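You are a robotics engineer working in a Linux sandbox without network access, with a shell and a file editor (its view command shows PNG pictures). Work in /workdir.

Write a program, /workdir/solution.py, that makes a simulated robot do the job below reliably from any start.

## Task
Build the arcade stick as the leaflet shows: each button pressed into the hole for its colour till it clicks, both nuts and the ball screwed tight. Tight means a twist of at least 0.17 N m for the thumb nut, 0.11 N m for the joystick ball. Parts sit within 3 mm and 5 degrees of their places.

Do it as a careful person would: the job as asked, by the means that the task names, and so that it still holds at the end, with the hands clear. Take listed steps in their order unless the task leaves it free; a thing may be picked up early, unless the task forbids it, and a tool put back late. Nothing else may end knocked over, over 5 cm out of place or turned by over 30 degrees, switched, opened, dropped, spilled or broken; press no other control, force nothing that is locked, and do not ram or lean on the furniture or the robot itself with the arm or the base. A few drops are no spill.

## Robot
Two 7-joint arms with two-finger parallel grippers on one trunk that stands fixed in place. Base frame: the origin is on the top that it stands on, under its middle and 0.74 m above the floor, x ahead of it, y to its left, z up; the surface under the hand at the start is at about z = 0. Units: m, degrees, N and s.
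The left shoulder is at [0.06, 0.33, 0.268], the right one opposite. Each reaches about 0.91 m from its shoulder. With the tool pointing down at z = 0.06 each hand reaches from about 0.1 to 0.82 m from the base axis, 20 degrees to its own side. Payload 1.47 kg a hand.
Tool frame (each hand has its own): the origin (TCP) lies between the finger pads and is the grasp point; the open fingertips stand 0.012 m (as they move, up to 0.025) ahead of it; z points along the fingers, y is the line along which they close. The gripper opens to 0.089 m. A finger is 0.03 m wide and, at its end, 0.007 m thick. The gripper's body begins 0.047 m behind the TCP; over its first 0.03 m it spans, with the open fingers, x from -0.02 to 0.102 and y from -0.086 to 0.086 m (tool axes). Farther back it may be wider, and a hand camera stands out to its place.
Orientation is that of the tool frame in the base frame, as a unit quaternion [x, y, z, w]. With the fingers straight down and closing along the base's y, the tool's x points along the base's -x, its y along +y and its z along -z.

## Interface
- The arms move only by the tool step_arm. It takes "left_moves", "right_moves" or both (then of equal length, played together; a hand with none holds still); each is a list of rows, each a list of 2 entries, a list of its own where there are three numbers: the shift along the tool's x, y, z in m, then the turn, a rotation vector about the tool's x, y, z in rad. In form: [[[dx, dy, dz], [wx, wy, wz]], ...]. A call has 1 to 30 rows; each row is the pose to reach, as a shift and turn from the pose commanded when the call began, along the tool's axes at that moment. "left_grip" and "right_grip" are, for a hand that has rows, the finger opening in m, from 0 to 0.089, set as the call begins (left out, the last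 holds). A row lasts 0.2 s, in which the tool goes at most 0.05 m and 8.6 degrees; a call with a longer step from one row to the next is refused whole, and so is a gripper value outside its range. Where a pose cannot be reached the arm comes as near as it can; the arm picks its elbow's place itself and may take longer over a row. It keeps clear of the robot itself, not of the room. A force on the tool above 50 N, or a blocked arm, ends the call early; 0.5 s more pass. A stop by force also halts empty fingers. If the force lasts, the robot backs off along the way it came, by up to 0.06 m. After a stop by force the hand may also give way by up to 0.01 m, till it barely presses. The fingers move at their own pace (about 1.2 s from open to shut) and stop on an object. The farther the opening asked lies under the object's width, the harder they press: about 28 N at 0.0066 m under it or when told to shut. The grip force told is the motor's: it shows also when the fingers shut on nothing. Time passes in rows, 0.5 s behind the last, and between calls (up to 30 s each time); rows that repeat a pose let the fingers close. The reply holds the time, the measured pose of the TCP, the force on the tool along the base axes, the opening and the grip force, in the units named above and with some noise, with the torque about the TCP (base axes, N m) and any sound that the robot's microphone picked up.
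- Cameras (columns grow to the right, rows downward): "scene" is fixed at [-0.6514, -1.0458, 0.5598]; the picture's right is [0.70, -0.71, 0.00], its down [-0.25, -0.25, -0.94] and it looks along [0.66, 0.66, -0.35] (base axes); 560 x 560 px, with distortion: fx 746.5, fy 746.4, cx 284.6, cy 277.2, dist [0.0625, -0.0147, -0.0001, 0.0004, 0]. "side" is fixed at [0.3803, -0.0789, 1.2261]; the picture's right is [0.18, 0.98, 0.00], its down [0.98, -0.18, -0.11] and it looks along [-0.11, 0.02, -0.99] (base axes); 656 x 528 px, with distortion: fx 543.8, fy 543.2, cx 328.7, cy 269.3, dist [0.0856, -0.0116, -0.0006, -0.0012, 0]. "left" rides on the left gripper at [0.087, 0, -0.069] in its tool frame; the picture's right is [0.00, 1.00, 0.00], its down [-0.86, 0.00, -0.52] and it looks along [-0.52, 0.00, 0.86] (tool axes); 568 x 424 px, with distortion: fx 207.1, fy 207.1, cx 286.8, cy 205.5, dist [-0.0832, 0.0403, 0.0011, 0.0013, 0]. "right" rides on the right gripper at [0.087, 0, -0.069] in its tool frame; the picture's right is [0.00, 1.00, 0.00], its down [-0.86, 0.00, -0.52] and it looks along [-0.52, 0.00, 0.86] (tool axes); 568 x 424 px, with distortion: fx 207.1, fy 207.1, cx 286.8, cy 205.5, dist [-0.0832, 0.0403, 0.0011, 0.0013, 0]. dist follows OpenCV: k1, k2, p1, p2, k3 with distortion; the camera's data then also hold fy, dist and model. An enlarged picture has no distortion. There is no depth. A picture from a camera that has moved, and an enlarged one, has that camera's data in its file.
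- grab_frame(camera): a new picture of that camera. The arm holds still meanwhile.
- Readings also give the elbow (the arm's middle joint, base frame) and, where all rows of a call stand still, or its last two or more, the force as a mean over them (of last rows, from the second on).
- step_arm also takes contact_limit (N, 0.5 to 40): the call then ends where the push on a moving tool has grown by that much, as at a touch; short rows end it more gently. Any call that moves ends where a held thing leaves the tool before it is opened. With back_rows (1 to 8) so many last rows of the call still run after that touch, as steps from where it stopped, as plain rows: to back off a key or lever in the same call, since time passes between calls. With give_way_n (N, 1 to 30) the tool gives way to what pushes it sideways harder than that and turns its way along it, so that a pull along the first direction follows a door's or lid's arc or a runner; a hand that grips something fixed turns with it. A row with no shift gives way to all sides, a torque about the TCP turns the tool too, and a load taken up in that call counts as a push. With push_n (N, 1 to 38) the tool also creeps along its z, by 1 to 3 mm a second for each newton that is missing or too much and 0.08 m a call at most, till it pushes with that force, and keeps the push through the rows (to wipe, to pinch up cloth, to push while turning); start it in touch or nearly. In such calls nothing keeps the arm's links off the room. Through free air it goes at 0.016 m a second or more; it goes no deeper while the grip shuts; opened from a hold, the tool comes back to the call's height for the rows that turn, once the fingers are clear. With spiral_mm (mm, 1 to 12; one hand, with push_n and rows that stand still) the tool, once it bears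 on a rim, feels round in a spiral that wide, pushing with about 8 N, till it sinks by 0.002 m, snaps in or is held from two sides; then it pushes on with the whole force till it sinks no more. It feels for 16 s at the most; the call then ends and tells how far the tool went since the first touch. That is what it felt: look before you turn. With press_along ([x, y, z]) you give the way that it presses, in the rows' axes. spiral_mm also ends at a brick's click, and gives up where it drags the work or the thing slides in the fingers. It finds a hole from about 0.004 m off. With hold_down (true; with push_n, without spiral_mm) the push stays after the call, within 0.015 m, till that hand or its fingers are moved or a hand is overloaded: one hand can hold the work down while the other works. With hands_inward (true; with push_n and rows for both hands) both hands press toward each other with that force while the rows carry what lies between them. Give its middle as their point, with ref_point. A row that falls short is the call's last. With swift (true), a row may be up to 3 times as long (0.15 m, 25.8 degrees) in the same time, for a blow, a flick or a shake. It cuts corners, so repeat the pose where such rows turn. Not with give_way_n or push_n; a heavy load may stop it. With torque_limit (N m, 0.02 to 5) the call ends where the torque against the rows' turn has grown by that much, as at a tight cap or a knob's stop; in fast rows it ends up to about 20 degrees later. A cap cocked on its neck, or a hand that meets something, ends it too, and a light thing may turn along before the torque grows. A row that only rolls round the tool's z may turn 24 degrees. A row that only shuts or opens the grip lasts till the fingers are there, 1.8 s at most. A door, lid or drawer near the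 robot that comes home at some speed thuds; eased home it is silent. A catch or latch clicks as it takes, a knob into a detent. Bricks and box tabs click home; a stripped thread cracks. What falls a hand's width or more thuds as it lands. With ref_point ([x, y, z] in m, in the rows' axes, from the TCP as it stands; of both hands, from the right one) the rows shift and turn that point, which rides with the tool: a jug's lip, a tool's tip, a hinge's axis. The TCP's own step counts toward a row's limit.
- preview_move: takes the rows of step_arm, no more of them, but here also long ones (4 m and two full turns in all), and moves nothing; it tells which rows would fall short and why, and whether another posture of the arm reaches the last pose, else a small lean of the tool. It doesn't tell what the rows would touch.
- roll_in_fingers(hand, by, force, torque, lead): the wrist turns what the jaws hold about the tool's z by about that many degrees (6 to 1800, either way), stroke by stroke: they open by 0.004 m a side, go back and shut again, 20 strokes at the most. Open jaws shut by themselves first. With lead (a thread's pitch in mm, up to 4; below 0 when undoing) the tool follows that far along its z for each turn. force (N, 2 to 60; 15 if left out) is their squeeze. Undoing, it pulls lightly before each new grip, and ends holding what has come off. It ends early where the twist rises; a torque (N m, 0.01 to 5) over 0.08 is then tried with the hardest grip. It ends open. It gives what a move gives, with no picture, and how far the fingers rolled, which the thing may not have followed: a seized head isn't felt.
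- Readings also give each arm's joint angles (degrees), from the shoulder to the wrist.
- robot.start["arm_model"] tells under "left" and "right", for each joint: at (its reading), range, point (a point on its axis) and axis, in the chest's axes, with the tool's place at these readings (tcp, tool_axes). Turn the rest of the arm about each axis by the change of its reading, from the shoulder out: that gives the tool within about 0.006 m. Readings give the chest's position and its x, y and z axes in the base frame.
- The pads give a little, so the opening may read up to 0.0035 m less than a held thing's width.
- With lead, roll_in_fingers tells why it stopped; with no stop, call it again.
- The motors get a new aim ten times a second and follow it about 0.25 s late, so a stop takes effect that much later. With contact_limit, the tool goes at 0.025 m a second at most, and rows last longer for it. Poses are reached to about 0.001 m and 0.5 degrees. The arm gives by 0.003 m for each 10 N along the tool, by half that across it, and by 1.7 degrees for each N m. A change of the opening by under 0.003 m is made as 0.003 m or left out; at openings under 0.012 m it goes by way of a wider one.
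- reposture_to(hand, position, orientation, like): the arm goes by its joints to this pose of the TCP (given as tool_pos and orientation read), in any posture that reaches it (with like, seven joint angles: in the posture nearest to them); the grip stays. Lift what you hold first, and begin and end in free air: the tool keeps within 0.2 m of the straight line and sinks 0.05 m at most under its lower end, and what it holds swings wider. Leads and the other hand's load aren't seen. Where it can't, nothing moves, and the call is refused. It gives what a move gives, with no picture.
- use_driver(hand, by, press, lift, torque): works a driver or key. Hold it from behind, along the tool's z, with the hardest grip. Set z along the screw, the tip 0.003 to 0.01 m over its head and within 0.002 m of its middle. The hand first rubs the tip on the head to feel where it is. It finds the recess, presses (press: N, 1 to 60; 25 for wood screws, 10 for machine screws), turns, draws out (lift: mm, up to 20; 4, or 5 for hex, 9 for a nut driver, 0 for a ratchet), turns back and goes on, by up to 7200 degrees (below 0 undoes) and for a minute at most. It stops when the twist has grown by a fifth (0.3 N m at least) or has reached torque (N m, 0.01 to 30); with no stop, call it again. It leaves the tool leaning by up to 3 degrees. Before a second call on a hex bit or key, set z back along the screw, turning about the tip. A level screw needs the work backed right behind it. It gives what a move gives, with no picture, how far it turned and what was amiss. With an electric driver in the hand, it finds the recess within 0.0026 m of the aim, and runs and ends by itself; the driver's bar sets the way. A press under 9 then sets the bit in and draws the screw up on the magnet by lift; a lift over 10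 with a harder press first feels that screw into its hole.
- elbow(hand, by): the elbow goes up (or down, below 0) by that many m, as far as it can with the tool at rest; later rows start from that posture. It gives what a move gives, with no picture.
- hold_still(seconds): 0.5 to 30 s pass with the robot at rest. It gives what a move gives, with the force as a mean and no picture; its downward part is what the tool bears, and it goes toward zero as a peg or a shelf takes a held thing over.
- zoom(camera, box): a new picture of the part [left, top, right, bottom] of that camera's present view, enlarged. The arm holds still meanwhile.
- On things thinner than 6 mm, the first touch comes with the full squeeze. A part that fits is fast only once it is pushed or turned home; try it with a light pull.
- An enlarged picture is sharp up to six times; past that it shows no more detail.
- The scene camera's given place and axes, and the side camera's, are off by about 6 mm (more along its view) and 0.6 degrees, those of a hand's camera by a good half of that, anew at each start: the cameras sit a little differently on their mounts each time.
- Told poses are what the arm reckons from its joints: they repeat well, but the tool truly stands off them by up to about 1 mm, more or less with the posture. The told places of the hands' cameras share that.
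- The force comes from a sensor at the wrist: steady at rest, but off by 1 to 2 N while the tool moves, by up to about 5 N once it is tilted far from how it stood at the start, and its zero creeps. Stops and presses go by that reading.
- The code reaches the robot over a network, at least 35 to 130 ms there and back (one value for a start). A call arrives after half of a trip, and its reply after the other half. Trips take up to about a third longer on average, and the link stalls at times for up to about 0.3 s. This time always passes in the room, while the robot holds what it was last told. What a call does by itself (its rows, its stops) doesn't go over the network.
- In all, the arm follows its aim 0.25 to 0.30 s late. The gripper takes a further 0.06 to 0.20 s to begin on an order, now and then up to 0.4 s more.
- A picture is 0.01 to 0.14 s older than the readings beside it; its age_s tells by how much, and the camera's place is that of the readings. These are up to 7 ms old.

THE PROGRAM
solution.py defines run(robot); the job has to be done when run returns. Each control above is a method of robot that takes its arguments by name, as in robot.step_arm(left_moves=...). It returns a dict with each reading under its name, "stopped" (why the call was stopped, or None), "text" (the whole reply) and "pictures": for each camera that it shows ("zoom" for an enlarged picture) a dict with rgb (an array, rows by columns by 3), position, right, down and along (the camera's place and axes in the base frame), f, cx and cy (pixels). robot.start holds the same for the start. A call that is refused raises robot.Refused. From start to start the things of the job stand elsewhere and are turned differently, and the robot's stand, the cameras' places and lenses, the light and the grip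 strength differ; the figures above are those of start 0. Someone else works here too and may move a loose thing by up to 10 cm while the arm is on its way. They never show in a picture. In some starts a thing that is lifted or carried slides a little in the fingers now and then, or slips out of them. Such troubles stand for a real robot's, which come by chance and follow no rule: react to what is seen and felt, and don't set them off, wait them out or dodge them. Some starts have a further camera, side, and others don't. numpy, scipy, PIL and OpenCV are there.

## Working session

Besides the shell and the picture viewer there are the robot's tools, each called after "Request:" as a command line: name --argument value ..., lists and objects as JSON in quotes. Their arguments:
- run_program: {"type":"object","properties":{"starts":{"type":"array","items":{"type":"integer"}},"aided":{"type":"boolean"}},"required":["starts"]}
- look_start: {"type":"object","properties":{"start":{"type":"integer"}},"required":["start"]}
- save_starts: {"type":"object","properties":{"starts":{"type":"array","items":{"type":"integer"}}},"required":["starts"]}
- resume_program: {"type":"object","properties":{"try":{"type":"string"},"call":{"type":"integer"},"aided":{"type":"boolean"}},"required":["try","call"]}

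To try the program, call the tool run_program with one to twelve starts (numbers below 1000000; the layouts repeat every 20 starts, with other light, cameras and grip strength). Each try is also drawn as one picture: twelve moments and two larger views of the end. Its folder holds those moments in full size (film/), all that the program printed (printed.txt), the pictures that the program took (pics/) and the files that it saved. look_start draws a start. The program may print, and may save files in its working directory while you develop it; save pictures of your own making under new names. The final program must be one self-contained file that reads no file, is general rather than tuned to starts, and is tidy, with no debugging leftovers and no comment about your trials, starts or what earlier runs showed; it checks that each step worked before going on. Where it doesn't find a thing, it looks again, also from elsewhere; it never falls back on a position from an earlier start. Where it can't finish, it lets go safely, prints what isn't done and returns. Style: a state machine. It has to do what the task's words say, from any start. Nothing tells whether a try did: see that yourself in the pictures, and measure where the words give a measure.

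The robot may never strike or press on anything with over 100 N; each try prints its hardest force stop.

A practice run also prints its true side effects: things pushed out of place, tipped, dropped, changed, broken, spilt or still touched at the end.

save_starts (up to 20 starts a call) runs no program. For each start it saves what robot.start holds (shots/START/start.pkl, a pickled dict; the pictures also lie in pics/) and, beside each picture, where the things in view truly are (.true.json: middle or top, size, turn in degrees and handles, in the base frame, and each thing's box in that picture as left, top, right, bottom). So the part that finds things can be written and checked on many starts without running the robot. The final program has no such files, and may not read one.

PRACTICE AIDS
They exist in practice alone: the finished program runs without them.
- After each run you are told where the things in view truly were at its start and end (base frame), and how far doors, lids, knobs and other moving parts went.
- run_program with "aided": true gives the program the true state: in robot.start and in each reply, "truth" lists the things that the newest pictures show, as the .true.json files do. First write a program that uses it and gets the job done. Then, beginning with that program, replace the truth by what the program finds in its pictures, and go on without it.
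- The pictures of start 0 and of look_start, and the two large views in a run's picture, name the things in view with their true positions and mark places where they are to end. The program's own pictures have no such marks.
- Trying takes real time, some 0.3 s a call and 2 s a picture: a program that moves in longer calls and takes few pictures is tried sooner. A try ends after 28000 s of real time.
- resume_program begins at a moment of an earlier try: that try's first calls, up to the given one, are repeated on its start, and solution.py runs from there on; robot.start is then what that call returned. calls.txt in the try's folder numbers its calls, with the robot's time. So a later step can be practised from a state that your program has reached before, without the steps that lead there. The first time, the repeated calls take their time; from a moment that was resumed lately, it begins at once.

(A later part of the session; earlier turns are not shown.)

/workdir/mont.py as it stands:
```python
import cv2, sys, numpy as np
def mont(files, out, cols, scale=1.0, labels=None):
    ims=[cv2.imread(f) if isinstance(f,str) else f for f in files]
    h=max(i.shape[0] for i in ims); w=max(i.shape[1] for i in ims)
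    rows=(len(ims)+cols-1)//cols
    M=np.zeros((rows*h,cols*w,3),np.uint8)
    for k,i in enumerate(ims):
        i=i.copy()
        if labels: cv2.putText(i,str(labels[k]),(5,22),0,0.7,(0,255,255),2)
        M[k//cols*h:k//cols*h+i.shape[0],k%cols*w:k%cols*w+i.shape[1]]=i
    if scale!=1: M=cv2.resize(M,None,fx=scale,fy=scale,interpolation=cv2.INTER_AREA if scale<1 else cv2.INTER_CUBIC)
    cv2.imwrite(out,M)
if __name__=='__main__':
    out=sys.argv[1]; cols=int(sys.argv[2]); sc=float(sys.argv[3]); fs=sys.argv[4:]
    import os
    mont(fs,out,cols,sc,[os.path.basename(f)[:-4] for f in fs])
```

```bash
cd /workdir && cat src/s2_models.py
```

```text
# ---------------------------------------------------------------- what tells a part from its background
# Each contrast is higher on the part, and scaled so that a step of 1 is the weakest true edge.

TABLE_RGB = np.array([160.0, 132.0, 92.0])
HUES = {"wood": (0.17, 0.01), "grey": (0.02, 0.005), "orange": (0.44, -0.025), "red": (0.40, -0.18),
        "teal": (-0.24, 0.14), "green": (-0.04, 0.20), "navy": (-0.15, -0.03), "purple": (-0.08, -0.15)}


def chroma(rgb):
    """Warmth and greenness, which don't change with shade."""
    return rgb @ np.float32([[1, -0.5], [0, 1], [-1, -0.5]]) / (rgb.sum(axis=-1, keepdims=True) + 12)


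def hue_masks(rgb):
    nearest = np.argmin(np.linalg.norm(chroma(rgb)[..., None, :] - np.float32(list(HUES.values())), axis=-1), axis=-1)
    return {name: nearest == k for k, name in enumerate(HUES)}


def tinted(name):
    return lambda rgb: -np.linalg.norm(chroma(rgb) - HUES[name], axis=-1) / 0.04


def grey(rgb):
    return -chroma(rgb)[..., 0] / 0.02


def reddish(rgb):
    """Holds also where glare turns a flat red face pink."""
    return chroma(rgb) @ np.float32([0.5, -1]) / 0.04


def bright(rgb):
    return np.log(rgb.mean(axis=-1) + 8) / 0.06


def dark(rgb):
    return -bright(rgb)


def darkest(rgb):
    """Like dark, but blind to the edges of shadows next to a black part."""
    level = dark(rgb)
    return np.maximum(level, level.max(axis=-1, keepdims=True) - 8)


def any_change(rgb):
    """For edges that may go either way."""
    return np.concatenate([chroma(rgb) / 0.02, bright(rgb)[..., None]], axis=-1)


# ---------------------------------------------------------------- the kit
# The case and the panel share their axes: x runs from the joystick to the buttons, y toward START.

def box(x, y, length, width, z0, z1, count=12):
    return Box(*np.array([x, y, length, width, z0, z1]) * MM, count)


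def cylinder(x, y, diameter, z0, z1, count=32):
    return Cylinder(*np.array([x, y, diameter, z0, z1]) * MM, count)


SHAFT_AT = (-85, -8)
STUDS_AT = [(-122, 62), (122, -62)]
START_AT = (-35, 52)
BUTTONS_AT = [(-15, 5), (23, 20), (61, 20), (99, 14), (-15, -35), (23, -20), (61, -20), (99, -26)]
FLOOR_Z, RAIL_Z, RIM_Z, PANEL_Z, STUD_Z = 8, 11, 46, 50, 60
PEG_Z = 18  # where the washer rests on its wooden peg

CASE = box(0, 0, 280, 160, 0, RIM_Z, (30, 16))
CASE_INSIDE = box(0, 0, 268, 148, FLOOR_Z, RIM_Z, (30, 16))
POSTS = [cylinder(*at, 16, FLOOR_Z, RIM_Z) for at in STUDS_AT]
RAILS = [box(40, y, 140.6, 4.7, FLOOR_Z, RAIL_Z, (20, 1)) for y in (18.5, -29.5)]
POCKET = box(*SHAFT_AT, 61.4, 61.4, FLOOR_Z, 17, 10)
POCKET_INSIDE = box(*SHAFT_AT, 55, 55, FLOOR_Z, 17, 10)


def over_the_rim(edges, eye):
    """Keeps the edges inside the case that its walls don't hide."""
    ray = eye - edges.points
    crossing = edges.points + ray * ((CASE.z1 - edges.points[:, 2]) / ray[:, 2])[:, None]
    return edges.where(CASE_INSIDE.covers(crossing, -2 * MM) & ~hidden(edges.points, eye, POSTS))


def case_model(eye):
    rim = CASE.ring(CASE.z1)
    rim.where(np.sum(rim.outward * (eye - rim.points), axis=1) < 0)
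    black = [POCKET.outline(eye), POCKET_INSIDE.outline(eye, True)] + [rail.outline(eye) for rail in RAILS]
    return ([rim.shown_by(grey), CASE_INSIDE.ring(CASE.z1, True).shown_by(bright)]
            + [over_the_rim(edges, eye).shown_by(darkest) for edges in black])


PLATE = box(0, 0, 280, 160, -4, 0, (30, 18))
HOLES = {at: cylinder(*at, size, -4, 0, int(size)) for size, places in
         ((30.2, BUTTONS_AT), (24, [START_AT]), (22, [SHAFT_AT]), (7.5, STUDS_AT)) for at in places}


def panel_model(eye):
    """The panel's frame lies in its upper face. Its edge mirrors the table, and is then dark rather than blue."""
    navy, foot = tinted("navy"), PLATE.outline(eye).points[:, 2] < 0
    return ([PLATE.outline(eye).where(~foot).shown_by(navy), PLATE.outline(eye).where(foot).shown_by(lambda rgb: navy(rgb) + dark(rgb))]
            + [hole.outline(eye, True).shown_by(navy) for hole in HOLES.values()])


CARD = box(0, 0, 144, 76, 0, 1.6, (24, 14))
CARD_HOLES = [cylinder(x, 28, 6, 0, 1.6, 16) for x in (-62, 62)]
BLOCK = box(0, 0, 32, 16, 1.6, 13.6, (8, 4))


def board_model(eye):
    green = tinted("green")
    card = [CARD.outline(eye)] + [hole.outline(eye, True) for hole in CARD_HOLES]
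    return ([edges.where(~hidden(edges.points, eye, [BLOCK])).shown_by(green) for edges in card]
            + [BLOCK.outline(eye).shown_by(lambda rgb: -green(rgb))])


BODY = box(0, 0, 54, 54, 0, 36.5, 14)
SHAFT = [cylinder(0, 0, 9, 36.5, 69), cylinder(0, 0, 6, 69, 78)]


def joystick_model(eye):
    """A black box with a thin metal top."""
    if eye[2] < BODY.z1 + 10 * MM:
        shaft = SHAFT[0].flanks(eye)
        return ([edges.shown_by(darkest) for edges in BODY.ends(eye) + [BODY.flanks(eye)]]
                + [shaft.where(~hidden(shaft.points, eye, [BODY])).shown_by(any_change)])
    top = BODY.ring(BODY.z1)
    front = np.sum(top.outward * (eye - top.points), axis=1) > 0
    return [top.where(~front & ~hidden(top.points, eye, SHAFT)).shown_by(any_change),
            BODY.ring(BODY.z1 - 1.5 * MM).where(front).shown_by(bright),
            BODY.ring(BODY.z0).where(front).shown_by(darkest), BODY.flanks(eye).shown_by(darkest),
            SHAFT[0].flanks(eye).shown_by(any_change)]


def face_ring(solid, eye, hole=False):
    """The rim of the end that faces the eye, if that shows well."""
    z, side = (solid.z1, 1) if eye[2] > solid.z1 else (solid.z0, -1)
    shows = side * unit(eye - UP * z)[2] > 0.3
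    return solid.ring(z, hole).where(shows).shown_by(any_change)


def round_model(solids, contrast, bore):
    """The outline of a turned part, with the mouth of its bore."""
    def model(eye):
        return silhouette(solids, eye, contrast) + [face_ring(bore, eye, True)]
    return model


def button_solids(size):
    """The body, the flange, the cap and the sole of a button for a hole of that size."""
    return [cylinder(0, 0, size - 0.6, 4.2, 21), cylinder(0, 0, size + 3, 21, 24.4),
            cylinder(0, 0, size - 5.2, 24.4, 30), cylinder(0, 0, size - 5.4, 0.2, 0.4)]


def button_model(size, hue):
    solids = button_solids(size)
    chamfer = [cylinder(0, 0, size - 5.4, 0.3, 4.2), cylinder(0, 0, size - 3.6, 1.7, 4.2), cylinder(0, 0, size - 1.8, 3.2, 4.2)]

    def model(eye):
        facing = np.sum(solids[0].rim()[1] * eye[:2], axis=1) > 0
        rims = [face_ring(solid, eye).where(facing) for solid in (solids[1:3] if eye[2] > 15 * MM else solids[1::2])]
        return silhouette(solids, eye, tinted(hue), chamfer) + rims
    return model


NUT = cylinder(0, 0, 24.7, 4, 13, 50)
NUT_COLLAR = cylinder(0, 0, 18, 0, 4)
NUT_BORE = cylinder(0, 0, 6.6, 0, 13, 16)
SLEEVE = cylinder(0, 0, 14, 0, 30, 24)
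SLEEVE_BORE = cylinder(0, 0, 10, 0, 30, 16)
WASHER = cylinder(0, 0, 38, 0, 2.5, 48)
WASHER_BORE = cylinder(0, 0, 15, 0, 2.5, 24)
BALL_RADIUS = 17.35 * MM
BALL_CENTRE = UP * 16 * MM
BALL_BORE = cylinder(0, 0, 6.5, 0, 10, 16)
BALL_HULL = [cylinder(0, 0, 34.7, 9, 23), cylinder(0, 0, 28, 4, 28), cylinder(0, 0, 17, 0, 33.4)]


def nut_model(eye):
    """Mainly the end that faces the eye shows: its sides mirror the table."""
    if unit(eye)[2] > 0.6:
        return [face_ring(NUT, eye), face_ring(NUT_BORE, eye, True)]
    if unit(eye)[2] < -0.6:
        rim = face_ring(NUT, eye)
        return [rim.where(~hidden(rim.points, eye, [NUT_COLLAR])), face_ring(NUT_COLLAR, eye), face_ring(NUT_BORE, eye, True)]
    return silhouette([NUT, NUT_COLLAR], eye, any_change) + [face_ring(NUT_BORE, eye, True)]


def ball_model(eye):
    toward = unit(eye - BALL_CENTRE)
    across = unit(np.cross(toward, [0.6, 0.8, 0.01]))
    angle = np.arange(48)[:, None] * 2 * np.pi / 48
    outward = np.cos(angle) * across + np.sin(angle) * np.cross(toward, across)
    sine = BALL_RADIUS / np.linalg.norm(eye - BALL_CENTRE)
    points = BALL_CENTRE + BALL_RADIUS * (sine * toward + np.sqrt(1 - sine ** 2) * outward)
    return [Edges(points, np.cross(toward, outward), outward, tinted("red")).where(points[:, 2] > 1 * MM),
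            BALL_BORE.ring(0, True).where(unit(eye)[2] < -0.3).shown_by(bright)]


@dataclass(eq=False)
class Kind:
    """A kind of part. Its frame lies in its foot; lengths without a unit are in mm."""
    name: str
    hue: str
    model: object
    hull: list  # the main solid first
    width: float = 0  # between the fingers, in the grip that seats it
    tips: float = 0  # height of the fingertips over its foot, in that grip
    girth: float = 0  # between the fingers, in a leaning grip
    waist: float = 0  # height at which that grip takes it
    symmetry: int = 15  # a turn that leaves it the same
    rests: tuple = (0,)  # heights that it is commonly found at
    lying: float = 90  # its tilt when it lies on its side

    def __post_init__(self):
        self.skin = np.concatenate([solid.skin() for solid in self.hull])
        self.middle = UP * (self.hull[0].z0 + self.hull[0].z1) / 2
        self.radius = gap(self.skin, self.middle).max()

    def resting(self, place, yaw=0.0, tilt=0.0):
        """Its pose when it rests on place."""
        R = tipped(yaw, tilt)
        return Pose(place - np.append((R @ self.middle)[:2], (self.skin @ R[2]).min()), R)

    def same_poses(self, pose):
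        """The poses that can't be told from this one."""
        if self in SMALL_KINDS and 2 < pose.tilt < 178:
            pose = Pose(pose.p, tipped(heading(pose.R[:, 2]), pose.tilt))
        return [pose @ flat(0, 0, 0, yaw) for yaw in range(0, 360, self.symmetry)]


def button_kind(name, hue, size):
    return Kind(name, hue, button_model(size, hue), button_solids(size), size - 6, 25, size + 3, 22.7, lying=84)


BOARD = Kind("board", "green", board_model, [CARD, BLOCK], 16, 4, 16, 9, symmetry=360)
JOYSTICK = Kind("joystick", "grey", joystick_model, [BODY] + SHAFT, 54, 20, 54, 22, symmetry=90)
PANEL = Kind("panel", "navy", panel_model, [PLATE], symmetry=360)
THUMB_NUT = Kind("thumb nut", "grey", nut_model, [NUT, NUT_COLLAR], 24.5, 4.5, 24.5, 8.5, rests=(0, 8))
START = button_kind("start button", "red", 24)
BUTTONS = {hue: button_kind(f"{hue} button".replace("grey", "white"), hue, 30) for hue in ("orange", "teal", "purple", "grey")}
SHAFT_SLEEVE = Kind("sleeve", "red", round_model([SLEEVE], tinted("red"), SLEEVE_BORE), [SLEEVE], 14, 15, 14, 23, rests=(0, 8))
DUST_WASHER = Kind("washer", "red", round_model([WASHER], reddish, WASHER_BORE), [WASHER], 38, -1, 38, 1.5, rests=(0, PEG_Z))
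BALL = Kind("ball", "red", ball_model, BALL_HULL, 34, 8, 34, 16)
SMALL_KINDS = [THUMB_NUT, START, *BUTTONS.values(), SHAFT_SLEEVE, DUST_WASHER, BALL]
KIT = {kind: 2 if kind is THUMB_NUT or kind in BUTTONS.values() else 1 for kind in [BOARD, JOYSTICK, PANEL] + SMALL_KINDS}
LAID_IN = (BOARD, JOYSTICK, PANEL, SHAFT_SLEEVE, DUST_WASHER)
TIGHT = {THUMB_NUT: 0.25, BALL: 0.17}  # N m, half as much again as the least that is tight


@dataclass(eq=False)
class Part:
    kind: Kind
    pose: Pose

    @property
    def body(self):
        return self.pose, self.kind.hull

    @property
    def skin(self):
        return self.pose(self.kind.skin)


def number_of(kind, parts):
    return sum(part.kind is kind for part in parts)


def seat(kind, at, z):
    """A part in its place, in the case's frame."""
    return Part(kind, Pose(np.array([*at, z]) * MM))


def leaflet_steps(hues):
    """All parts in their seats, in the leaflet's order."""
    return ([seat(BOARD, (40, 0), RAIL_Z), seat(JOYSTICK, SHAFT_AT, FLOOR_Z), seat(PANEL, (0, 0), PANEL_Z)]
            + [seat(THUMB_NUT, at, PANEL_Z) for at in STUDS_AT]
            + [seat(START, START_AT, PANEL_Z - 21)]
            + [seat(BUTTONS[hue], at, PANEL_Z - 21) for hue, at in zip(hues, BUTTONS_AT)]
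            + [seat(SHAFT_SLEEVE, SHAFT_AT, 44.5), seat(DUST_WASHER, SHAFT_AT, PANEL_Z), seat(BALL, SHAFT_AT, 78)])
```

```bash
cd /workdir && sed -n 395,416p runs/067_start190/log.txt | cut -c1-220; sed -n 567,645p runs/067_start190/log.txt | cut -c1-200; cd runs/067_start190; python3 ../../mont.py ../../my/a.png 3 0.8 p0216.jpg p0338.jpg p0341.jpg p0606.jpg p0694.jpg p0329.jpg 2>&1 | tail -1
```

```text
#224 zoom l
>>  fit measure_grip thumb nut [312.9   5.5   7. ] yaw 75.0 tilt 0.2 moved [ 0.4  0.3 -0.2] sup 1.00 n 56
>>  fit measure_grip thumb nut [313.    5.8   6.8] yaw 75.0 tilt 0.3 moved [ 0.7  0.3 -0.4] sup 1.00 n 56
== CARRY after #224 
#225 prev l
#226 272s step l  p 341.8,21.1,64.1 q 46,7,1,139,-0,34,-44 F -0,0,-0 w 0.0/18 stopped in row 4 (left hand): the held thing left the tool
!! TROUBLE carry the left hand was stopped short: stopped in row 4 (left hand): the held thing left the tool; the commanded pose is now the measured one
== RECOVER after #226 foot [281.2 107.1 -16.3]
#227 273s step l grip=0.03 p 341.6,20.7,64.4 q 46,7,1,139,-0,34,-44 F 0,0,-0 w 30.0/0 
#228 275s step l  p 342.0,21.7,123.9 q 46,-1,2,137,-0,44,-44 F -0,0,-0 w 30.0/0 
== SEARCH after #228 
#229 prev l
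#230 276s step l  p 341.6,21.5,199.6 q 46,-8,2,130,0,58,-44 F -0,-0,-0 w 30.0/0 
#231 278s repo l  p 341.4,22.0,199.6 q 42,-8,5,130,1,58,-1 F -0,-1,-0 w 30.0/0 
#232 grab l
#233 zoom l
#234 zoom l
#235 zoom l
>>  add thumb nut [348.5   1.3   0.3] yaw -95.4 tilt 27.1
#236 zoom l
== CHOOSE after #236 
== APPROACH after #236 thumb nut left cost 3.7 seats True stance 0/0 from [465.3 100.2  -1.7] yaw 15.0 tilt 0.0 to [311.1 321.   50.8] yaw -105.1 tilt 0.0
== CHOOSE after #329 
== APPROACH after #329 thumb nut right cost 4.9 seats False stance 0/0 from [348.5   1.3   0.3] yaw 163.5 tilt 27.1 to [ 270. -100.    0.] yaw -105.2 tilt 0.0
#330 prev l
#331 503s step l  p 321.3,321.8,200.0 q 4,-42,-2,157,-1,65,-11 F 0,-0,-0 w 37.4/0 
#332 505s repo l  p 265.9,648.6,329.8 q -57,-19,-0,120,0,80,-0 F 0,0,-0 w 37.4/0 
#333 508s step r grip=0.0445 p 219.9,-674.7,329.5 q -66,-19,1,120,0,80,-0 F -0,0,-1 w 44.1/0 
#334 511s repo r  p 334.3,-12.0,200.0 q 45,-11,2,136,6,51,57 F 0,-0,-1 w 44.1/0 
#335 prev r
#336 513s step r  p 344.0,-1.1,118.0 q 45,-0,3,139,7,36,56 F -0,-0,-1 w 44.1/0 
== LOCATE after #336 
#337 grab r
#338 zoom r
#339 zoom r
>>  fit locate thumb nut [348.8   1.    1.6] yaw 163.5 tilt 27.1 moved [-0.8  0.   1. ] sup 0.80 n 53
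>>  fit locate thumb nut [348.9   1.    1.8] yaw 163.5 tilt 27.1 moved [1.6 0.7 2.5] sup 0.80 n 53
>>  fit locate thumb nut [348.7   1.1   1.5] yaw 163.5 tilt 27.0 moved [-3.3 -0.6 -0.4] sup 0.80 n 53
>>  fit locate thumb nut [348.8   1.1   1.6] yaw 163.5 tilt 27.0 moved [-1.6  2.9  1. ] sup 0.80 n 53
>>  fit locate thumb nut [348.8   1.    1.7] yaw 163.5 tilt 27.1 moved [-0.1 -2.9  1.1] sup 0.80 n 53
>>  fit locate thumb nut [348.9   1.    1.8] yaw 163.5 tilt 27.1 moved [ 0.3  0.4 -1.5] sup 0.80 n 53
>>  fit locate thumb nut [348.6   1.1   1.4] yaw 163.6 tilt 27.0 moved [-1.9 -0.3  3.6] sup 0.80 n 53
#340 518s step r lim=8 p 344.6,-1.1,64.5 q 45,7,4,141,8,27,54 F -0,-0,-0 w 44.1/0 
#341 zoom r
>>  fit locate thumb nut [348.6   1.2   1.2] yaw 163.6 tilt 27.0 moved [ 0.4 -0.1 -0.3] sup 0.70 n 99
== PICK after #341 
#342 520s step r lim=6 p 344.5,-1.3,34.8 q 44,12,4,141,9,22,53 F -1,-1,0 w 44.5/0 stopped in row 3 (right hand): TOUCH
!! TROUBLE pick the fingers met something on their way to the thumb nut
== RECOVER after #342 
#343 522s step r  p 344.2,-1.1,94.6 q 44,3,4,140,8,32,54 F -0,-0,-1 w 44.1/0 
== SEARCH after #343 
#344 prev r
#345 524s step r  p 334.9,-12.4,200.1 q 43,-12,4,136,7,50,56 F -0,0,-1 w 44.1/0 
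#346 525s repo r  p 348.5,1.3,200.3 q 46,-4,3,126,0,58,-0 F -0,0,-1 w 44.1/0 
#347 grab r
#348 zoom r
#349 zoom r
>>  add thumb nut [334.2  -4.2   7.5] yaw 30.4 tilt 60.3
#350 zoom r
== CHOOSE after #350 
== APPROACH after #350 thumb nut left cost 7.5 seats False stance 0/0 from [334.2  -4.2   7.5] yaw -126.9 tilt 60.3 to [530. 400.   0.] yaw -165.2 tilt 0.0
#351 prev r
#352 538s step r  p 335.8,-12.6,200.0 q 46,-8,3,130,0,57,-0 F -0,0,-1 w 44.1/0 
#353 541s repo r  p 219.9,-675.0,330.2 q -66,-19,1,120,0,80,-1 F -1,0,-1 w 44.1/0 
#354 543s step l grip=0.0445 p 265.6,649.8,329.7 q -57,-19,-1,120,0,80,-0 F 0,0,-0 w 44.9/0 
#355 546s repo l  p 302.4,42.4,200.5 q 49,-6,2,126,-2,72,84 F 0,-0,-0 w 44.9/0 
#356 prev l
#357 548s step l  p 343.4,-5.0,120.5 q 48,12,2,119,-3,62,85 F 0,-0,-0 w 44.9/0 
== LOCATE after #357 
#358 grab l
#359 zoom l
#360 zoom l
>>  fit locate thumb nut [330.6  -2.5   8.6] yaw -109.5 tilt 77.7 moved [ 1.3 -3.5 -1.7] sup 0.79 n 52
>>  fit locate thumb nut [339.6  -1.9   9.4] yaw -132.2 tilt 53.5 moved [-0.2 -1.   3.6] sup 0.53 n 35
>>  fit locate thumb nut [331.8  -3.7  10.1] yaw -128.7 tilt 58.9 moved [ 1.7 -0.6  2. ] sup 0.32 n 21
>>  fit locate thumb nut [339.6  -1.9   9.6] yaw -132.3 tilt 53.5 moved [0.3 2.9 5.1] sup 0.52 n 34
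>>  fit locate thumb nut [330.6  -2.5   8.5] yaw -109.5 tilt 77.7 moved [-0.  -6.  -0.7] sup 0.79 n 52
>>  fit locate thumb nut [330.7  -2.4   8.9] yaw -109.3 tilt 77.9 moved [-1.  -2.9 -2.9] sup 0.79 n 52
>>  fit locate thumb nut [339.2  -2.1   8.3] yaw -132.5 tilt 52.8 moved [0.6 0.1 6.6] sup 0.53 n 35
#361 553s step l lim=8 p 345.7,-5.3,62.9 q 42,27,5,109,4,69,63 F -0,0,-0 w 44.9/0 
#362 zoom l
>>  fit locate thumb nut [330.3  -2.5   8. ] yaw -109.7 tilt 77.7 moved [-0.5  0.2 -0.4] sup 0.49 n 65
!! TROUBLE locate the thumb nut is not where it was
== RECOVER after #362 
#363 555s step l  p 345.4,-5.3,123.7 q 42,21,5,106,4,78,63 F -0,0,0 w 44.9/0 
== SEARCH after #363 
#364 prev l
#365 557s step l  p 278.4,73.5,199.8 q 41,-3,5,124,6,84,62 F -0,-0,0 w 44.9/0 
#366 559s repo l  p 334.1,-4.6,200.2 q 44,-5,7,128,1,58,-1 F -1,-0,-0 w 44.9/0 
#367 grab l
#368 zoom l
#369 zoom l
#370 zoom l
>>  add thumb nut [333.5   6.5   5.3] yaw -68.8 tilt 56.7
#371 zoom l
== CHOOSE after #371 
== APPROACH after #371 thumb nut left cost 6.1 seats False stance 0/0 from [333.5   6.5   5.3] yaw 150.2 tilt 56.7 to [530. 400.   0.] yaw -165.2 tilt 0.0
#372 575s repo l  p 302.8,49.2,200.3 q 41,-6,5,126,5,74,14 F 0,0,0 w 44.9/0 
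#373 prev l
#374 577s step l  p 344.5,0.2,118.8 q 46,12,1,119,5,63,14 F -0,0,-0 w 44.9/0 
== LOCATE after #374 
```

```bash
cd /workdir/runs/067_start190; python3 ../../mont.py ../../my/a.png 3 0.8 p0235.jpg p0339.jpg p0341.jpg p0349.jpg p0606.jpg p0694.jpg p0329.jpg p0224.jpg p0347.jpg 2>&1 | tail -1
```

```text
(no output)
```

View /workdir/my/a.png

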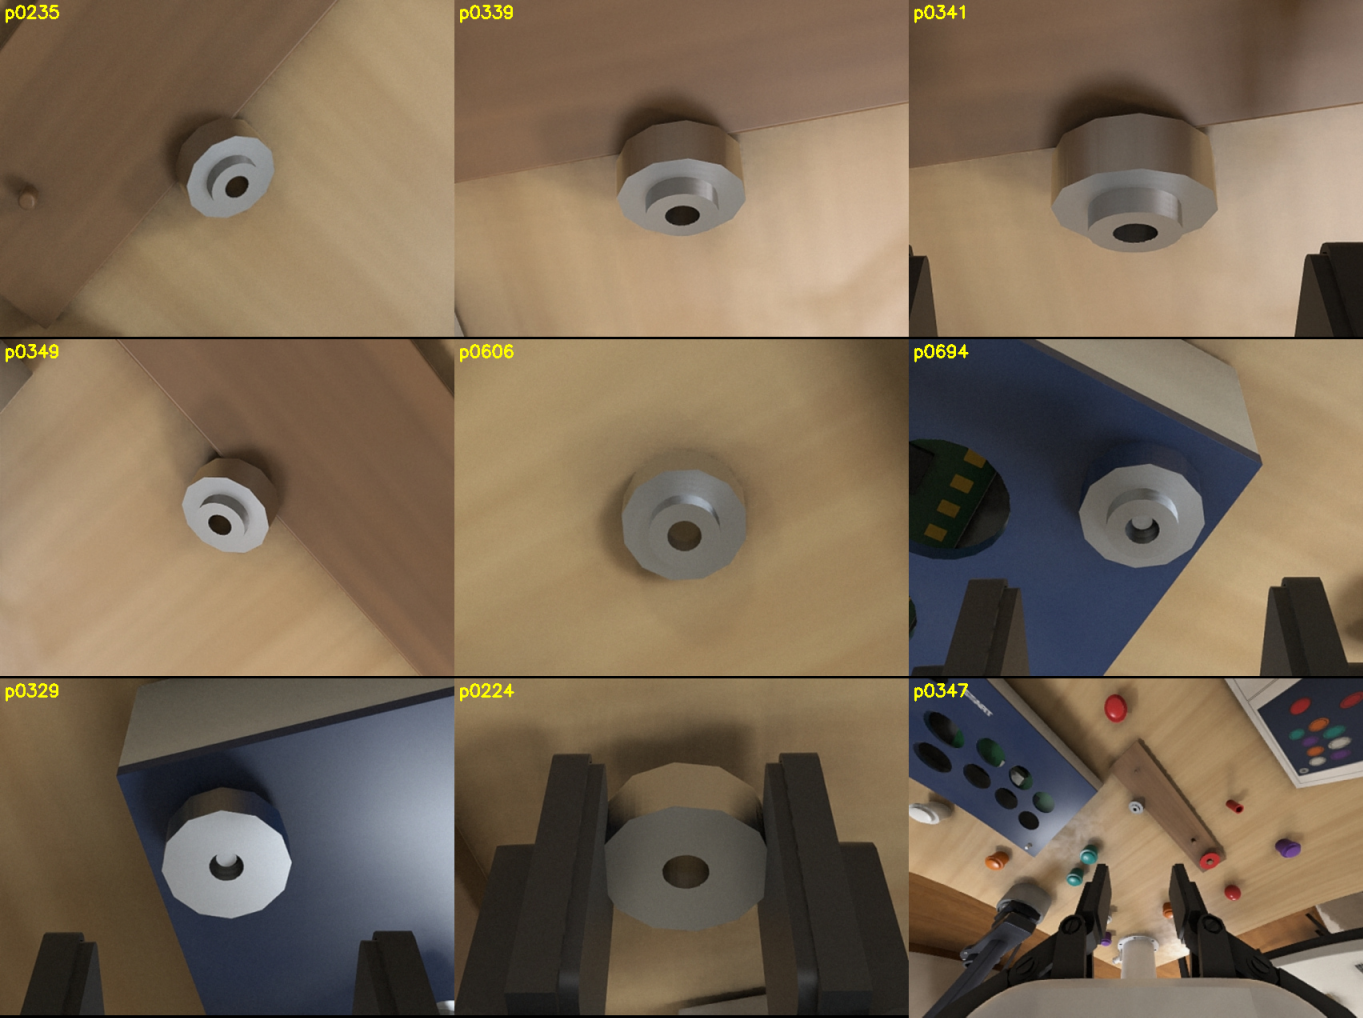

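```bash
cd /workdir && cat src/s4_see.py
```

```text
# ---------------------------------------------------------------- finding things in pictures

class Grid:
    """Square cells on the table; rows run along y and columns along x."""

    def __init__(self, low, high, step):
        self.low, self.step = np.array(low[:2], float), step
        self.xy = np.stack(np.meshgrid(*(np.arange(a, b, step) for a, b in zip(low[:2], high[:2]))), axis=-1)

    def points(self, z=0.0):
        return np.dstack([self.xy, np.full(self.xy.shape[:2], z)])

    def place(self, column, row):
        return self.low + np.array([column, row]) * self.step

    def picture(self, view, z):
        """What the view shows of the level plane at height z, and which cells it sees."""
        points = self.points(z)
        return view.colours(view.project(points)), view.sees(points)

    def cells(self, points):
        """The column and row under each point."""
        return np.int32(np.clip(np.round((points[..., :2] - self.low) / self.step), 0, np.array(self.xy.shape[1::-1]) - 1))

    def read(self, image, points):
        cells = self.cells(points)
        return image[cells[..., 1], cells[..., 0]]

    def paint(self, image, points, value, margin=0.0):
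        """Sets the cells under the hull of the points, and a margin round it."""
        hull = cv2.convexHull(self.cells(points))
        cv2.fillConvexPoly(image, hull, float(value))
        cv2.polylines(image, [hull], True, float(value), 1 + int(2 * margin / self.step))

    def cheapest_way(self, cost, start, end):
        """The places along the way between two points that has the least sum of cost."""
        index = np.arange(cost.size).reshape(cost.shape)
        links = [(index[:, 1:], index[:, :-1], 1.0), (index[1:], index[:-1], 1.0),
                 (index[1:, 1:], index[:-1, :-1], 1.41), (index[1:, :-1], index[:-1, 1:], 1.41)]
        graph = sum(csr_matrix(((cost.flat[a] + cost.flat[b]).ravel() * length, (a.ravel(), b.ravel())), (cost.size,) * 2)
                    for a, b, length in links)
        onward = csgraph.dijkstra(graph, False, self.read(index, end), return_predecessors=True)[1]
        way = [self.read(index, start)]
        while onward[way[-1]] >= 0:
            way.append(onward[way[-1]])
        return self.xy.reshape(-1, 2)[way]


def disc(radius):
    return cv2.getStructuringElement(cv2.MORPH_ELLIPSE, (2 * int(radius) + 1,) * 2)


def find_case(view, near=None):
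    """The empty case, by the black rails and pocket on its floor."""
    centre, reach = (view.pose.p, 0.42) if near is None else (near.p, 0.17)
    grid = Grid(centre - reach, centre + reach, 2 * MM)
    rgb, seen = grid.picture(view, 11 * MM)
    lines = cv2.morphologyEx(np.log(rgb.mean(axis=-1) + 8), cv2.MORPH_BLACKHAT, disc(4))
    lines = cv2.GaussianBlur(np.minimum(lines, 0.6) * seen, (0, 0), 1.2)
    cells = Grid((-0.124, -0.124), (0.125, 0.125), grid.step).points()
    best = (-1.0, None)
    for yaw in np.arange(0, 360, 3) if near is None else near.yaw + np.arange(-3, 4, 1.5):
        local = cells @ about_z(yaw)
        black = POCKET.covers(local) & ~POCKET_INSIDE.covers(local) | RAILS[0].covers(local) | RAILS[1].covers(local)
        floor = np.float32(CASE_INSIDE.covers(local, -14 * MM))
        pattern = cv2.GaussianBlur(np.float32(black), (0, 0), 1.2)
        pattern = (pattern - np.average(pattern, weights=floor)) * floor
        energy = cv2.matchTemplate(lines ** 2, floor, cv2.TM_CCORR) + 5
        score = cv2.matchTemplate(lines, pattern / np.linalg.norm(pattern), cv2.TM_CCORR) / np.sqrt(energy)
        _, top, _, cell = cv2.minMaxLoc(score)
        if top > best[0]:
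            best = (top, flat(*grid.place(*cell) - cells[0, 0, :2], 0, yaw))
    fit = fit_model(case_model, best[1], [view], freedom((6, 6, 10), (0, 0, 4)))
    return fit.pose if fit.support > 0.75 and fit.count > 150 else None


def measure_mount(views, near):
    """The camera's offset on its mount and the case's pose, from views of the case from all sides."""
    seen = [(view, find_case(view, near)) for view in views]
    seen = [(view, pose) for view, pose in seen if pose is not None]
    if len(seen) < 4:
        raise Trouble("the case is not seen from enough sides")
    equations = np.concatenate([np.hstack([-view.told.R, np.eye(3)[:, :2]]) for view, _ in seen])
    x = np.linalg.lstsq(equations, np.concatenate([pose.p for _, pose in seen]), rcond=None)[0]
    fit = fit_model(case_model, flat(*x[3:], 0, seen[0][1].yaw), [view for view, _ in seen],
                    freedom((5, 5, 0), (0, 0, 3)), 2.5 * MM, mount=np.concatenate([x[:3], np.zeros(3)]))
    if fit.support < 0.7:
        raise Trouble("the views of the case don't agree")
    return fit.mount, fit.pose


def table_gains(views, case):
    """The gains that give the table round the case its standard colour."""
    grid = Grid(case.p - [0.15, 0.35, 0], case.p + [0.25, 0.35, 0], 5 * MM)
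    rgb = np.concatenate([rgb[seen] for rgb, seen in (grid.picture(view, 0.0) for view in views)])
    r, g, b = rgb.T
    wood = rgb[(r > g) & (g > b) & (b < 0.75 * r) & (r > 60)]
    shares = np.median(wood / wood.mean(axis=1, keepdims=True), axis=0)
    return TABLE_RGB / (shares * np.median(wood))


def patches(view, hue, z, radius=0.45):
    """The outlines, as rectangles (pose, length, width), of what has this hue in the plane at height z."""
    grid = Grid(view.pose.p - radius, view.pose.p + radius, 2 * MM)
    rgb, seen = grid.picture(view, z)
    mask = cv2.morphologyEx(np.uint8(hue_masks(rgb)[hue] & seen), cv2.MORPH_OPEN, disc(2))
    found = []
    for outline in cv2.findContours(mask, cv2.RETR_EXTERNAL, cv2.CHAIN_APPROX_SIMPLE)[0]:
        centre, (a, b), angle = cv2.minAreaRect(outline)
        found.append((flat(*grid.place(*centre), z, angle + 90 * (b > a)), max(a, b) * grid.step, min(a, b) * grid.step))
    return found


def best_fit(model, guesses, views, sigma, reach, blockers=()):
    fits = (fit_model(model, guess, views, sigma, reach, blockers) for guess in guesses)
    return max(fits, key=lambda fit: fit.count, default=Fit(Pose(), 0.0, 0))


def round_about(pose):
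    """Guesses for a fit that may catch on the wrong edges."""
    return [pose] + [pose.shifted(side * axis * 3 * MM) for axis in np.eye(3) for side in (1, -1)]


def either_way(pose):
    return [pose, pose @ flat(0, 0, 0, 180)]


def lying_freedom(kind, pose):
    """How far a part at rest may be from where it is thought to be."""
    spin = 0 if kind in SMALL_KINDS else 4
    if kind is BOARD or 2 < pose.tilt < 178:
        return freedom((5, 5, 5), (5, 5, spin))
    return freedom((5, 5, 3), (0, 0, spin))


def find_plate(kind, view, heights, askew):
    """The panel or the board, by its hue and size. It lies about level at one of these heights, or may lie askew."""
    size = 2 * kind.hull[0].half
    tips = [(0, 0)] + askew * [(0, 15), (0, -15), (15, 0), (-15, 0)]
    guesses = [guess @ Pose(R=rotation(np.radians([*tip, 0])))
               for z in heights for pose, *sides in patches(view, kind.hue, z * MM)
               if np.all(np.abs(sides / size - 1) < (0.25 if askew else 0.14))
               for guess in either_way(pose) for tip in tips]
    tilt = 8 * (askew or kind is BOARD)
    return best_fit(kind.model, guesses, [view], freedom((8, 8, 8), (tilt, tilt, 5)), (12 if askew else 8) * MM)


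def woodiness(rgb):
    """Above zero for wood and below it for paper, metal and plastic; glare cools both."""
    return chroma(rgb)[..., 0] - 0.2 + 0.00065 * rgb.mean(axis=-1)


def wood_mask(rgb):
    rough = cv2.morphologyEx(np.log(rgb.mean(axis=-1) + 8), cv2.MORPH_GRADIENT, disc(2)) > 0.3
    rgb = cv2.GaussianBlur(rgb, (0, 0), 0.8)
    return (woodiness(rgb) > 0.01) & np.all(np.abs(chroma(rgb)) < [0.36, 0.04], axis=-1) & ~rough


def blob_masks(rgb, on_table):
    """What may be a part of each hue; grey stands for white, metal and black."""
    masks = hue_masks(rgb)
    plain = masks["grey"] | masks["wood"]
    warmth, greenness = np.moveaxis(chroma(rgb), -1, 0)
    masks["red"] |= (warmth > 0.1) & (greenness < -0.05) & ~masks["orange"]
    masks["wood"] = plain & (woodiness(rgb) > 0) & ~masks["red"]
    masks["grey"] = plain & ~masks["wood"] & ~masks["red"]
    if not on_table:
        level = np.log(rgb.mean(axis=-1) + 8)
        masks["grey"] &= cv2.morphologyEx(level, cv2.MORPH_TOPHAT, disc(12)) > 0.25
    return masks


def blobs(view, grid, level, bodies):
    """Patches of one hue on the table or on the panel, other than these bodies, as (hue, place, area in square mm)."""
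    z = level + (3 if level else 15) * MM
    rgb, seen = grid.picture(view, z)
    grown = [(pose, [solid.grown(2 * MM) for solid in solids]) for pose, solids in bodies]
    free = seen & ~behind(grid.points(z), view.pose.p, grown)
    masks = blob_masks(rgb, on_table=level == 0)
    for hue in ("orange", "teal", "purple", "red", "grey"):
        count, labels, stats, centres = cv2.connectedComponentsWithStats(
            cv2.morphologyEx(np.uint8(masks[hue] & free), cv2.MORPH_OPEN, disc(2)))
        for k in range(1, count):
            area = stats[k, cv2.CC_STAT_AREA] * 4
            if not {"red": 100, "grey": 250}.get(hue, 400) < area < (6000 if hue == "grey" else 3000):
                continue
            blob = np.uint8(labels == k)
            ring = cv2.dilate(blob, disc(6)) > cv2.dilate(blob, disc(2))
            if seen[ring].mean() > 0.9 and (level > 0 or (masks["wood"] | ~free)[ring].mean() > 0.4):
                yield hue, np.append(grid.place(*centres[k]), z), area


def attitudes(kind):
    """Groups of (yaw, tilt) in which a part may rest, the likeliest first, each with a weight."""
    if kind is JOYSTICK:
        return [(1.0, [(yaw, 0) for yaw in range(0, 90, 15)])]
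    if kind is BALL:
        return [(1.0, [(0, 0)])]
    two_ended = kind not in (SHAFT_SLEEVE, DUST_WASHER)
    return [(1.0, [(0, 0)] + two_ended * [(0, 180)]),
            (0.9, [(yaw, kind.lying) for yaw in range(0, 360 if two_ended else 180, 20)]),
            (0.8, [(yaw, tilt) for yaw in range(0, 360, 30) for tilt in (25, 55) + two_ended * (125, 155)])]


def rest_freedom(kind, tilt):
    if tilt == kind.lying:
        return freedom((2, 6, 6), (15, 2, 0))
    askew = 15 * (tilt % 180 > 0)
    return freedom((6, 6, 5 if askew else 2), (askew, askew, 10 * (kind is JOYSTICK)))


def identify(view, place, levels, lost, blockers=()):
    """The part that an enlarged view shows at that place, or None.

    levels holds the kinds that it may be, with the heights that they may rest on. Only the lost kind may have toppled."""
    best, best_score = None, 0.45 if lost in levels and lost.hue != "grey" else 0.6
    for group, kind in itertools.product(range(3), levels):
        for weight, ways in attitudes(kind)[group:group + 1] if group == 0 or kind is lost else []:
            for (yaw, tilt), level in itertools.product(ways, levels[kind]):
                if weight <= best_score:
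                    break
                guess = kind.resting(UP * level * MM, yaw, tilt)
                shown = guess(kind.middle)[2] + (4 * MM if kind in (THUMB_NUT, JOYSTICK) else 0)
                guess = guess.shifted(view.on_plane(view.project(place), shown) * [1, 1, 0])
                fit = fit_model(kind.model, guess, [view], rest_freedom(kind, tilt), 7 * MM, blockers)
                afloat = fit.pose(kind.skin)[:, 2].min() > (level + 13) * MM
                if fit.count > 20 and fit.support * weight > best_score and not afloat:
                    best, best_score = Part(kind, fit.pose), fit.support * weight
    return best


def likeliest(model, guesses, view):
    """Slides each guess about, to where its outline matches the view best; gives the best of them."""
    shifts = Grid((-0.06, -0.06), (0.061, 0.061), 4 * MM).points().reshape(-1, 3)
    ranked = []
    for guess in guesses:
        slides, drops = view.project(guess.p + shifts) - view.project(guess.p), []
        for edges in model(guess.inverse()(view.pose.p)):
            pixels, _, normals, scale = (column[edges.valid] for column in crossings(view, guess, edges))
            if len(pixels):
                across = pixels[:, None] + (normals * scale[:, None])[:, None] * np.array([[-4], [4]]) * MM
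                level = edges.contrast(view.colours(across + slides[:, None, None]))
                drop = level[:, :, 0] - level[:, :, 1]
                drops.append(np.linalg.norm(drop, axis=-1) if drop.ndim == 3 else drop)
        scores = np.clip(np.hstack(drops), 0, 8).mean(axis=1)
        ranked.append((scores.max(), guess.shifted(shifts[scores.argmax()])))
    return [guess for _, guess in sorted(ranked, key=lambda entry: -entry[0])[:12]]


def find_fallen(kind, views, near, blockers):
    """The best fit of a large part that has fallen near that place and may lie in any attitude."""
    place = np.append(near[:2], FLOOR_Z * MM)
    guesses = [kind.resting(place, yaw, tilt) for tilt in range(0, 91, 15) for yaw in range(0, 360 if tilt else 90, 15)]
    guesses = [guess for view in views for guess in likeliest(kind.model, guesses, view)]
    return best_fit(kind.model, guesses, views, freedom((8, 8, 8), (12, 12, 12)), 8 * MM, blockers)


def ball_attitude(view, pose):
    """The ball's pose as its bore tells it, or None if the bore doesn't show."""
    centre = pose(BALL_CENTRE)
    directions = unit(np.random.default_rng(0).normal(size=(6000, 3)))
    directions = directions[directions @ unit(view.pose.p - centre) > 0.3]
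    points = centre + directions * BALL_CENTRE[2]
    red = view.colours(view.project(points))[:, 0]
    bore = view.sees(points) & (red < 0.45 * np.median(red))
    axis = -unit(directions[bore].sum(axis=0))
    if bore.sum() < 20 or np.mean(directions[bore] @ -axis > np.cos(0.3)) < 0.8:
        return None
    R = tipped(heading(axis), np.degrees(np.arccos(axis[2])))
    return Pose(centre - R @ BALL_CENTRE, R)


def leaflet_plans(view):
    """The corners of each dark patch with teal in it that may be the leaflet's plan of the panel."""
    level = view.rgb.mean(axis=-1)
    dark_print = (level < 0.5 * cv2.morphologyEx(level, cv2.MORPH_CLOSE, np.ones((71, 71)))) & (woodiness(view.rgb) < 0)
    teal = hue_masks(view.rgb)["teal"]
    mask = cv2.morphologyEx(np.uint8(dark_print | teal), cv2.MORPH_OPEN, disc(1))
    for outline in cv2.findContours(mask, cv2.RETR_EXTERNAL, cv2.CHAIN_APPROX_SIMPLE)[0]:
        x, y, width, height = cv2.boundingRect(outline)
        corners = view.on_plane(cv2.boxPoints(cv2.minAreaRect(outline)), 50 * MM)
        if (cv2.contourArea(outline) > 1000 and teal[y:y + height, x:x + width].sum() > 10
                and gap(corners[0], corners[2]) < 0.25 and view.sees(corners).all()):
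            yield corners


def read_plan(view):
    """The hues of the buttons, in the order of BUTTONS_AT, from an enlarged view of the plan; or None."""
    level = np.uint8(np.clip(cv2.GaussianBlur(view.rgb, (0, 0), 1.5).mean(axis=-1), 0, 255))
    mask = cv2.morphologyEx(cv2.threshold(level, 0, 1, cv2.THRESH_BINARY_INV | cv2.THRESH_OTSU)[1], cv2.MORPH_OPEN, disc(5))
    plate = np.float32([[-140, 80], [140, 80], [140, -80], [-140, -80]])
    ring = Cylinder(0, 0, 12, 0, 0, 12).rim()[0]
    spots = np.float32([ring + at for at in [SHAFT_AT, START_AT] + BUTTONS_AT])
    for outline in cv2.findContours(mask, cv2.RETR_EXTERNAL, cv2.CHAIN_APPROX_SIMPLE)[0]:
        hull = cv2.convexHull(outline)
        quad = np.float32(cv2.approxPolyDP(hull, 0.04 * cv2.arcLength(hull, True), True)[:, 0])
        for turn in range(4) if len(quad) == 4 else []:
            pixels = cv2.perspectiveTransform(spots, cv2.getPerspectiveTransform(plate, np.roll(quad, turn, axis=0)))
            masks = hue_masks(view.colours(pixels))
            hues = [next((hue for hue in masks if masks[hue][k].mean() > 0.8), None) for k in range(len(spots))]
            if hues[:2] == ["red", "red"] and all(hues.count(hue) == 2 for hue in BUTTONS):
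                return hues[2:]
    return None
```

```bash
cd /workdir && cat off.py && sed -n '/^def fit_model/,/^def [a-z_]*(.*NEVER/p' src/s1_geom.py | head -120
```

```text
from scipy.optimize import least_squares
import json,glob,os,pickle,zlib,re,io
for f in sorted(glob.glob('src/s*.py')): exec(compile(open(f).read(),f,'exec'))
from mont import mont
from truths import truth
def bgr(rgb): return np.clip(rgb,0,255).astype(np.uint8)[...,::-1].copy()
def draw(view,pose,groups,reach=1e-3,blockers=(),s=2):
    im=cv2.resize(bgr(view.rgb),None,fx=s,fy=s,interpolation=cv2.INTER_CUBIC)
    m=match_edges(view,pose,groups,reach,blockers)
    for p,q,f in zip(view.project(pose(m.points)),m.pixels,m.found):
        cv2.circle(im,tuple(np.int32(((p+.5)*s-.5)*16)),20,(0,255,255),-1,cv2.LINE_AA,4)
        if f: cv2.circle(im,tuple(np.int32(((q+.5)*s-.5)*16)),14,(255,0,255),-1,cv2.LINE_AA,4)
    return im
def dfit(view,kind,pose,reach=1e-3,blockers=(),s=1):
    model=kind.model if isinstance(kind,Kind) else kind
    return draw(view,pose,model(pose.inverse()(view.pose.p)),reach,blockers,s)
C20={k:Pose(*v) for k,v in pickle.load(open('my/cases20.pkl','rb')).items()}
_s=pickle.load(open('shots/5/start.pkl','rb')); _chest=Pose(_s['chest position'],np.array(_s['chest axes']).T)
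ch={h:Chain(_s['arm_model'][h],_chest) for h in('left','right')}
_P={}
def rpic(run,n):
    if run not in _P: _P[run]=pickle.load(open(f'runs/{run}/pics.pkl','rb'))
    p=dict(_P[run][n]); f=glob.glob(f'runs/{run}/p{n:04d}.*')[0]; p['rgb']=cv2.imread(f)[...,::-1].copy(); return p
def cal(run):
    c,p=pickle.load(open(f'runs/{run}/cal.pkl','rb')); return {h:c[h][0] for h in c},{h:c[h][1] for h in c},Pose(*p)
def cview(run,n):
    M,G,_=cal(run); p=rpic(run,n); return View(p,p['width'],M[p['hand']],G[p['hand']])
def mm(p): return np.round(np.asarray(p)*1e3,2)
def show(T): return f'{mm(T.p)} yaw {T.yaw:.2f} tilt {T.tilt:.2f}'
np.set_printoptions(suppress=True,linewidth=170)
def dims(make,p0,views,pose,free=(1,1,.3),reach=(3,2,1.2,.8),prior=3.):
    """fit shape parameters p (mm) and the place; make(p) -> model"""
    x=np.r_[p0,0,0,0].astype(float); n=len(p0); x0=x.copy()
    for r in reach:
        P=pose.shifted(x[n:]*MM); eyes=[P.inverse()(v.pose.p) for v in views]
        ms=[match_edges(v,P,make(x[:n])(e),r*MM) for v,e in zip(views,eyes)]
        def err(y):
            Q=pose.shifted(y[n:]*MM); out=[]
            for v,e,m in zip(views,eyes,ms):
                pts=np.concatenate([g.points for g in make(y[:n])(e)])
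                if len(pts)<=m.index.max(): return np.full(N,1e3)
                out.append((np.sum((v.project(Q(pts[m.index]))-m.pixels)*m.normals,1)/m.scale*1e3)[m.found]/.1)
            return np.concatenate(out+[(y[:n]-x0[:n])/prior,y[n:]/np.array(free)/3])
        N=sum(m.found.sum() for m in ms)+len(x)
        x=least_squares(err,x,loss='soft_l1',diff_step=None).x
    return x[:n].round(2),pose.shifted(x[n:]*MM),np.median(np.abs(err(x)))*.1
class Fake:
    class Refused(Exception): pass
def job_at(run,n):
    st=pickle.loads(zlib.decompress(open(sorted(glob.glob('runs/*_start'+run.split('_start')[1]+'/start.pkl'))[-1],'rb').read())); r=Fake(); r.start=st
    class L(pickle.Unpickler):
        def persistent_load(s,i):
            return {'kind':lambda:next(k for k in KIT if k.name==i[1]),'g':lambda:globals()[i[1]],'robot':lambda:r,'none':lambda:None,'reply':lambda:st,'lens':lambda:View(st['pictures'][i[1]],OPEN),'grid':lambda:Scene([]).grid}[i[0]]()
    return L(io.BytesIO(zlib.decompress(open(f'runs/{run}/state{n:04d}.pkl','rb').read()))).load()
def fit_model(model, guess, views, sigma, reach=4 * MM, blockers=(), mount=None):
    """Moves the model till its outline lies on the edges in the views; support is the share that does.

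    Given a first guess of mount, the offset of the camera on its mount, that is fitted too."""
    calibrate = mount is not None
    sigma = np.concatenate([sigma, freedom((6, 6, 6), (0.7, 0.7, 0.7)) * calibrate])
    x = np.concatenate([np.zeros(6), mount if calibrate else np.zeros(6)])
    reaches = [reach * 0.6 ** k for k in range(12) if reach * 0.6 ** k > 0.7 * MM] + [0.7 * MM] * 2

    def cameras(x):
        return [view.told.nudged(x[6:]) if calibrate else view.pose for view in views]

    def errors(x, found_only=True):
        pose = guess.nudged(x[:6])
        each = [m.errors(camera.inverse() @ pose) for m, camera in zip(matches, cameras(x))]
        return np.concatenate([e[m.found] if found_only else np.where(m.found, e, np.inf) for e, m in zip(each, matches)])

    for reach in reaches:
        pose = guess.nudged(x[:6])
        for view, camera in zip(views, cameras(x)):
            view.pose = camera
        matches = [match_edges(view, pose, model(pose.inverse()(view.pose.p)), reach, blockers) for view in views]
        if sum(m.found.sum() for m in matches) < 8:
            return Fit(guess, 0.0, 0)
        scale = np.concatenate([m.scale[m.found] for m in matches])
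        x = solve(errors, x, sigma, np.maximum(0.4 * reach * scale, 0.7))
    scale = np.concatenate([m.scale for m in matches])
    close = np.abs(errors(x, False)) < np.maximum(0.35 * MM * scale, 1.0)
    return Fit(guess.nudged(x[:6]), float(close.mean()), int(close.sum()), x[6:])
```

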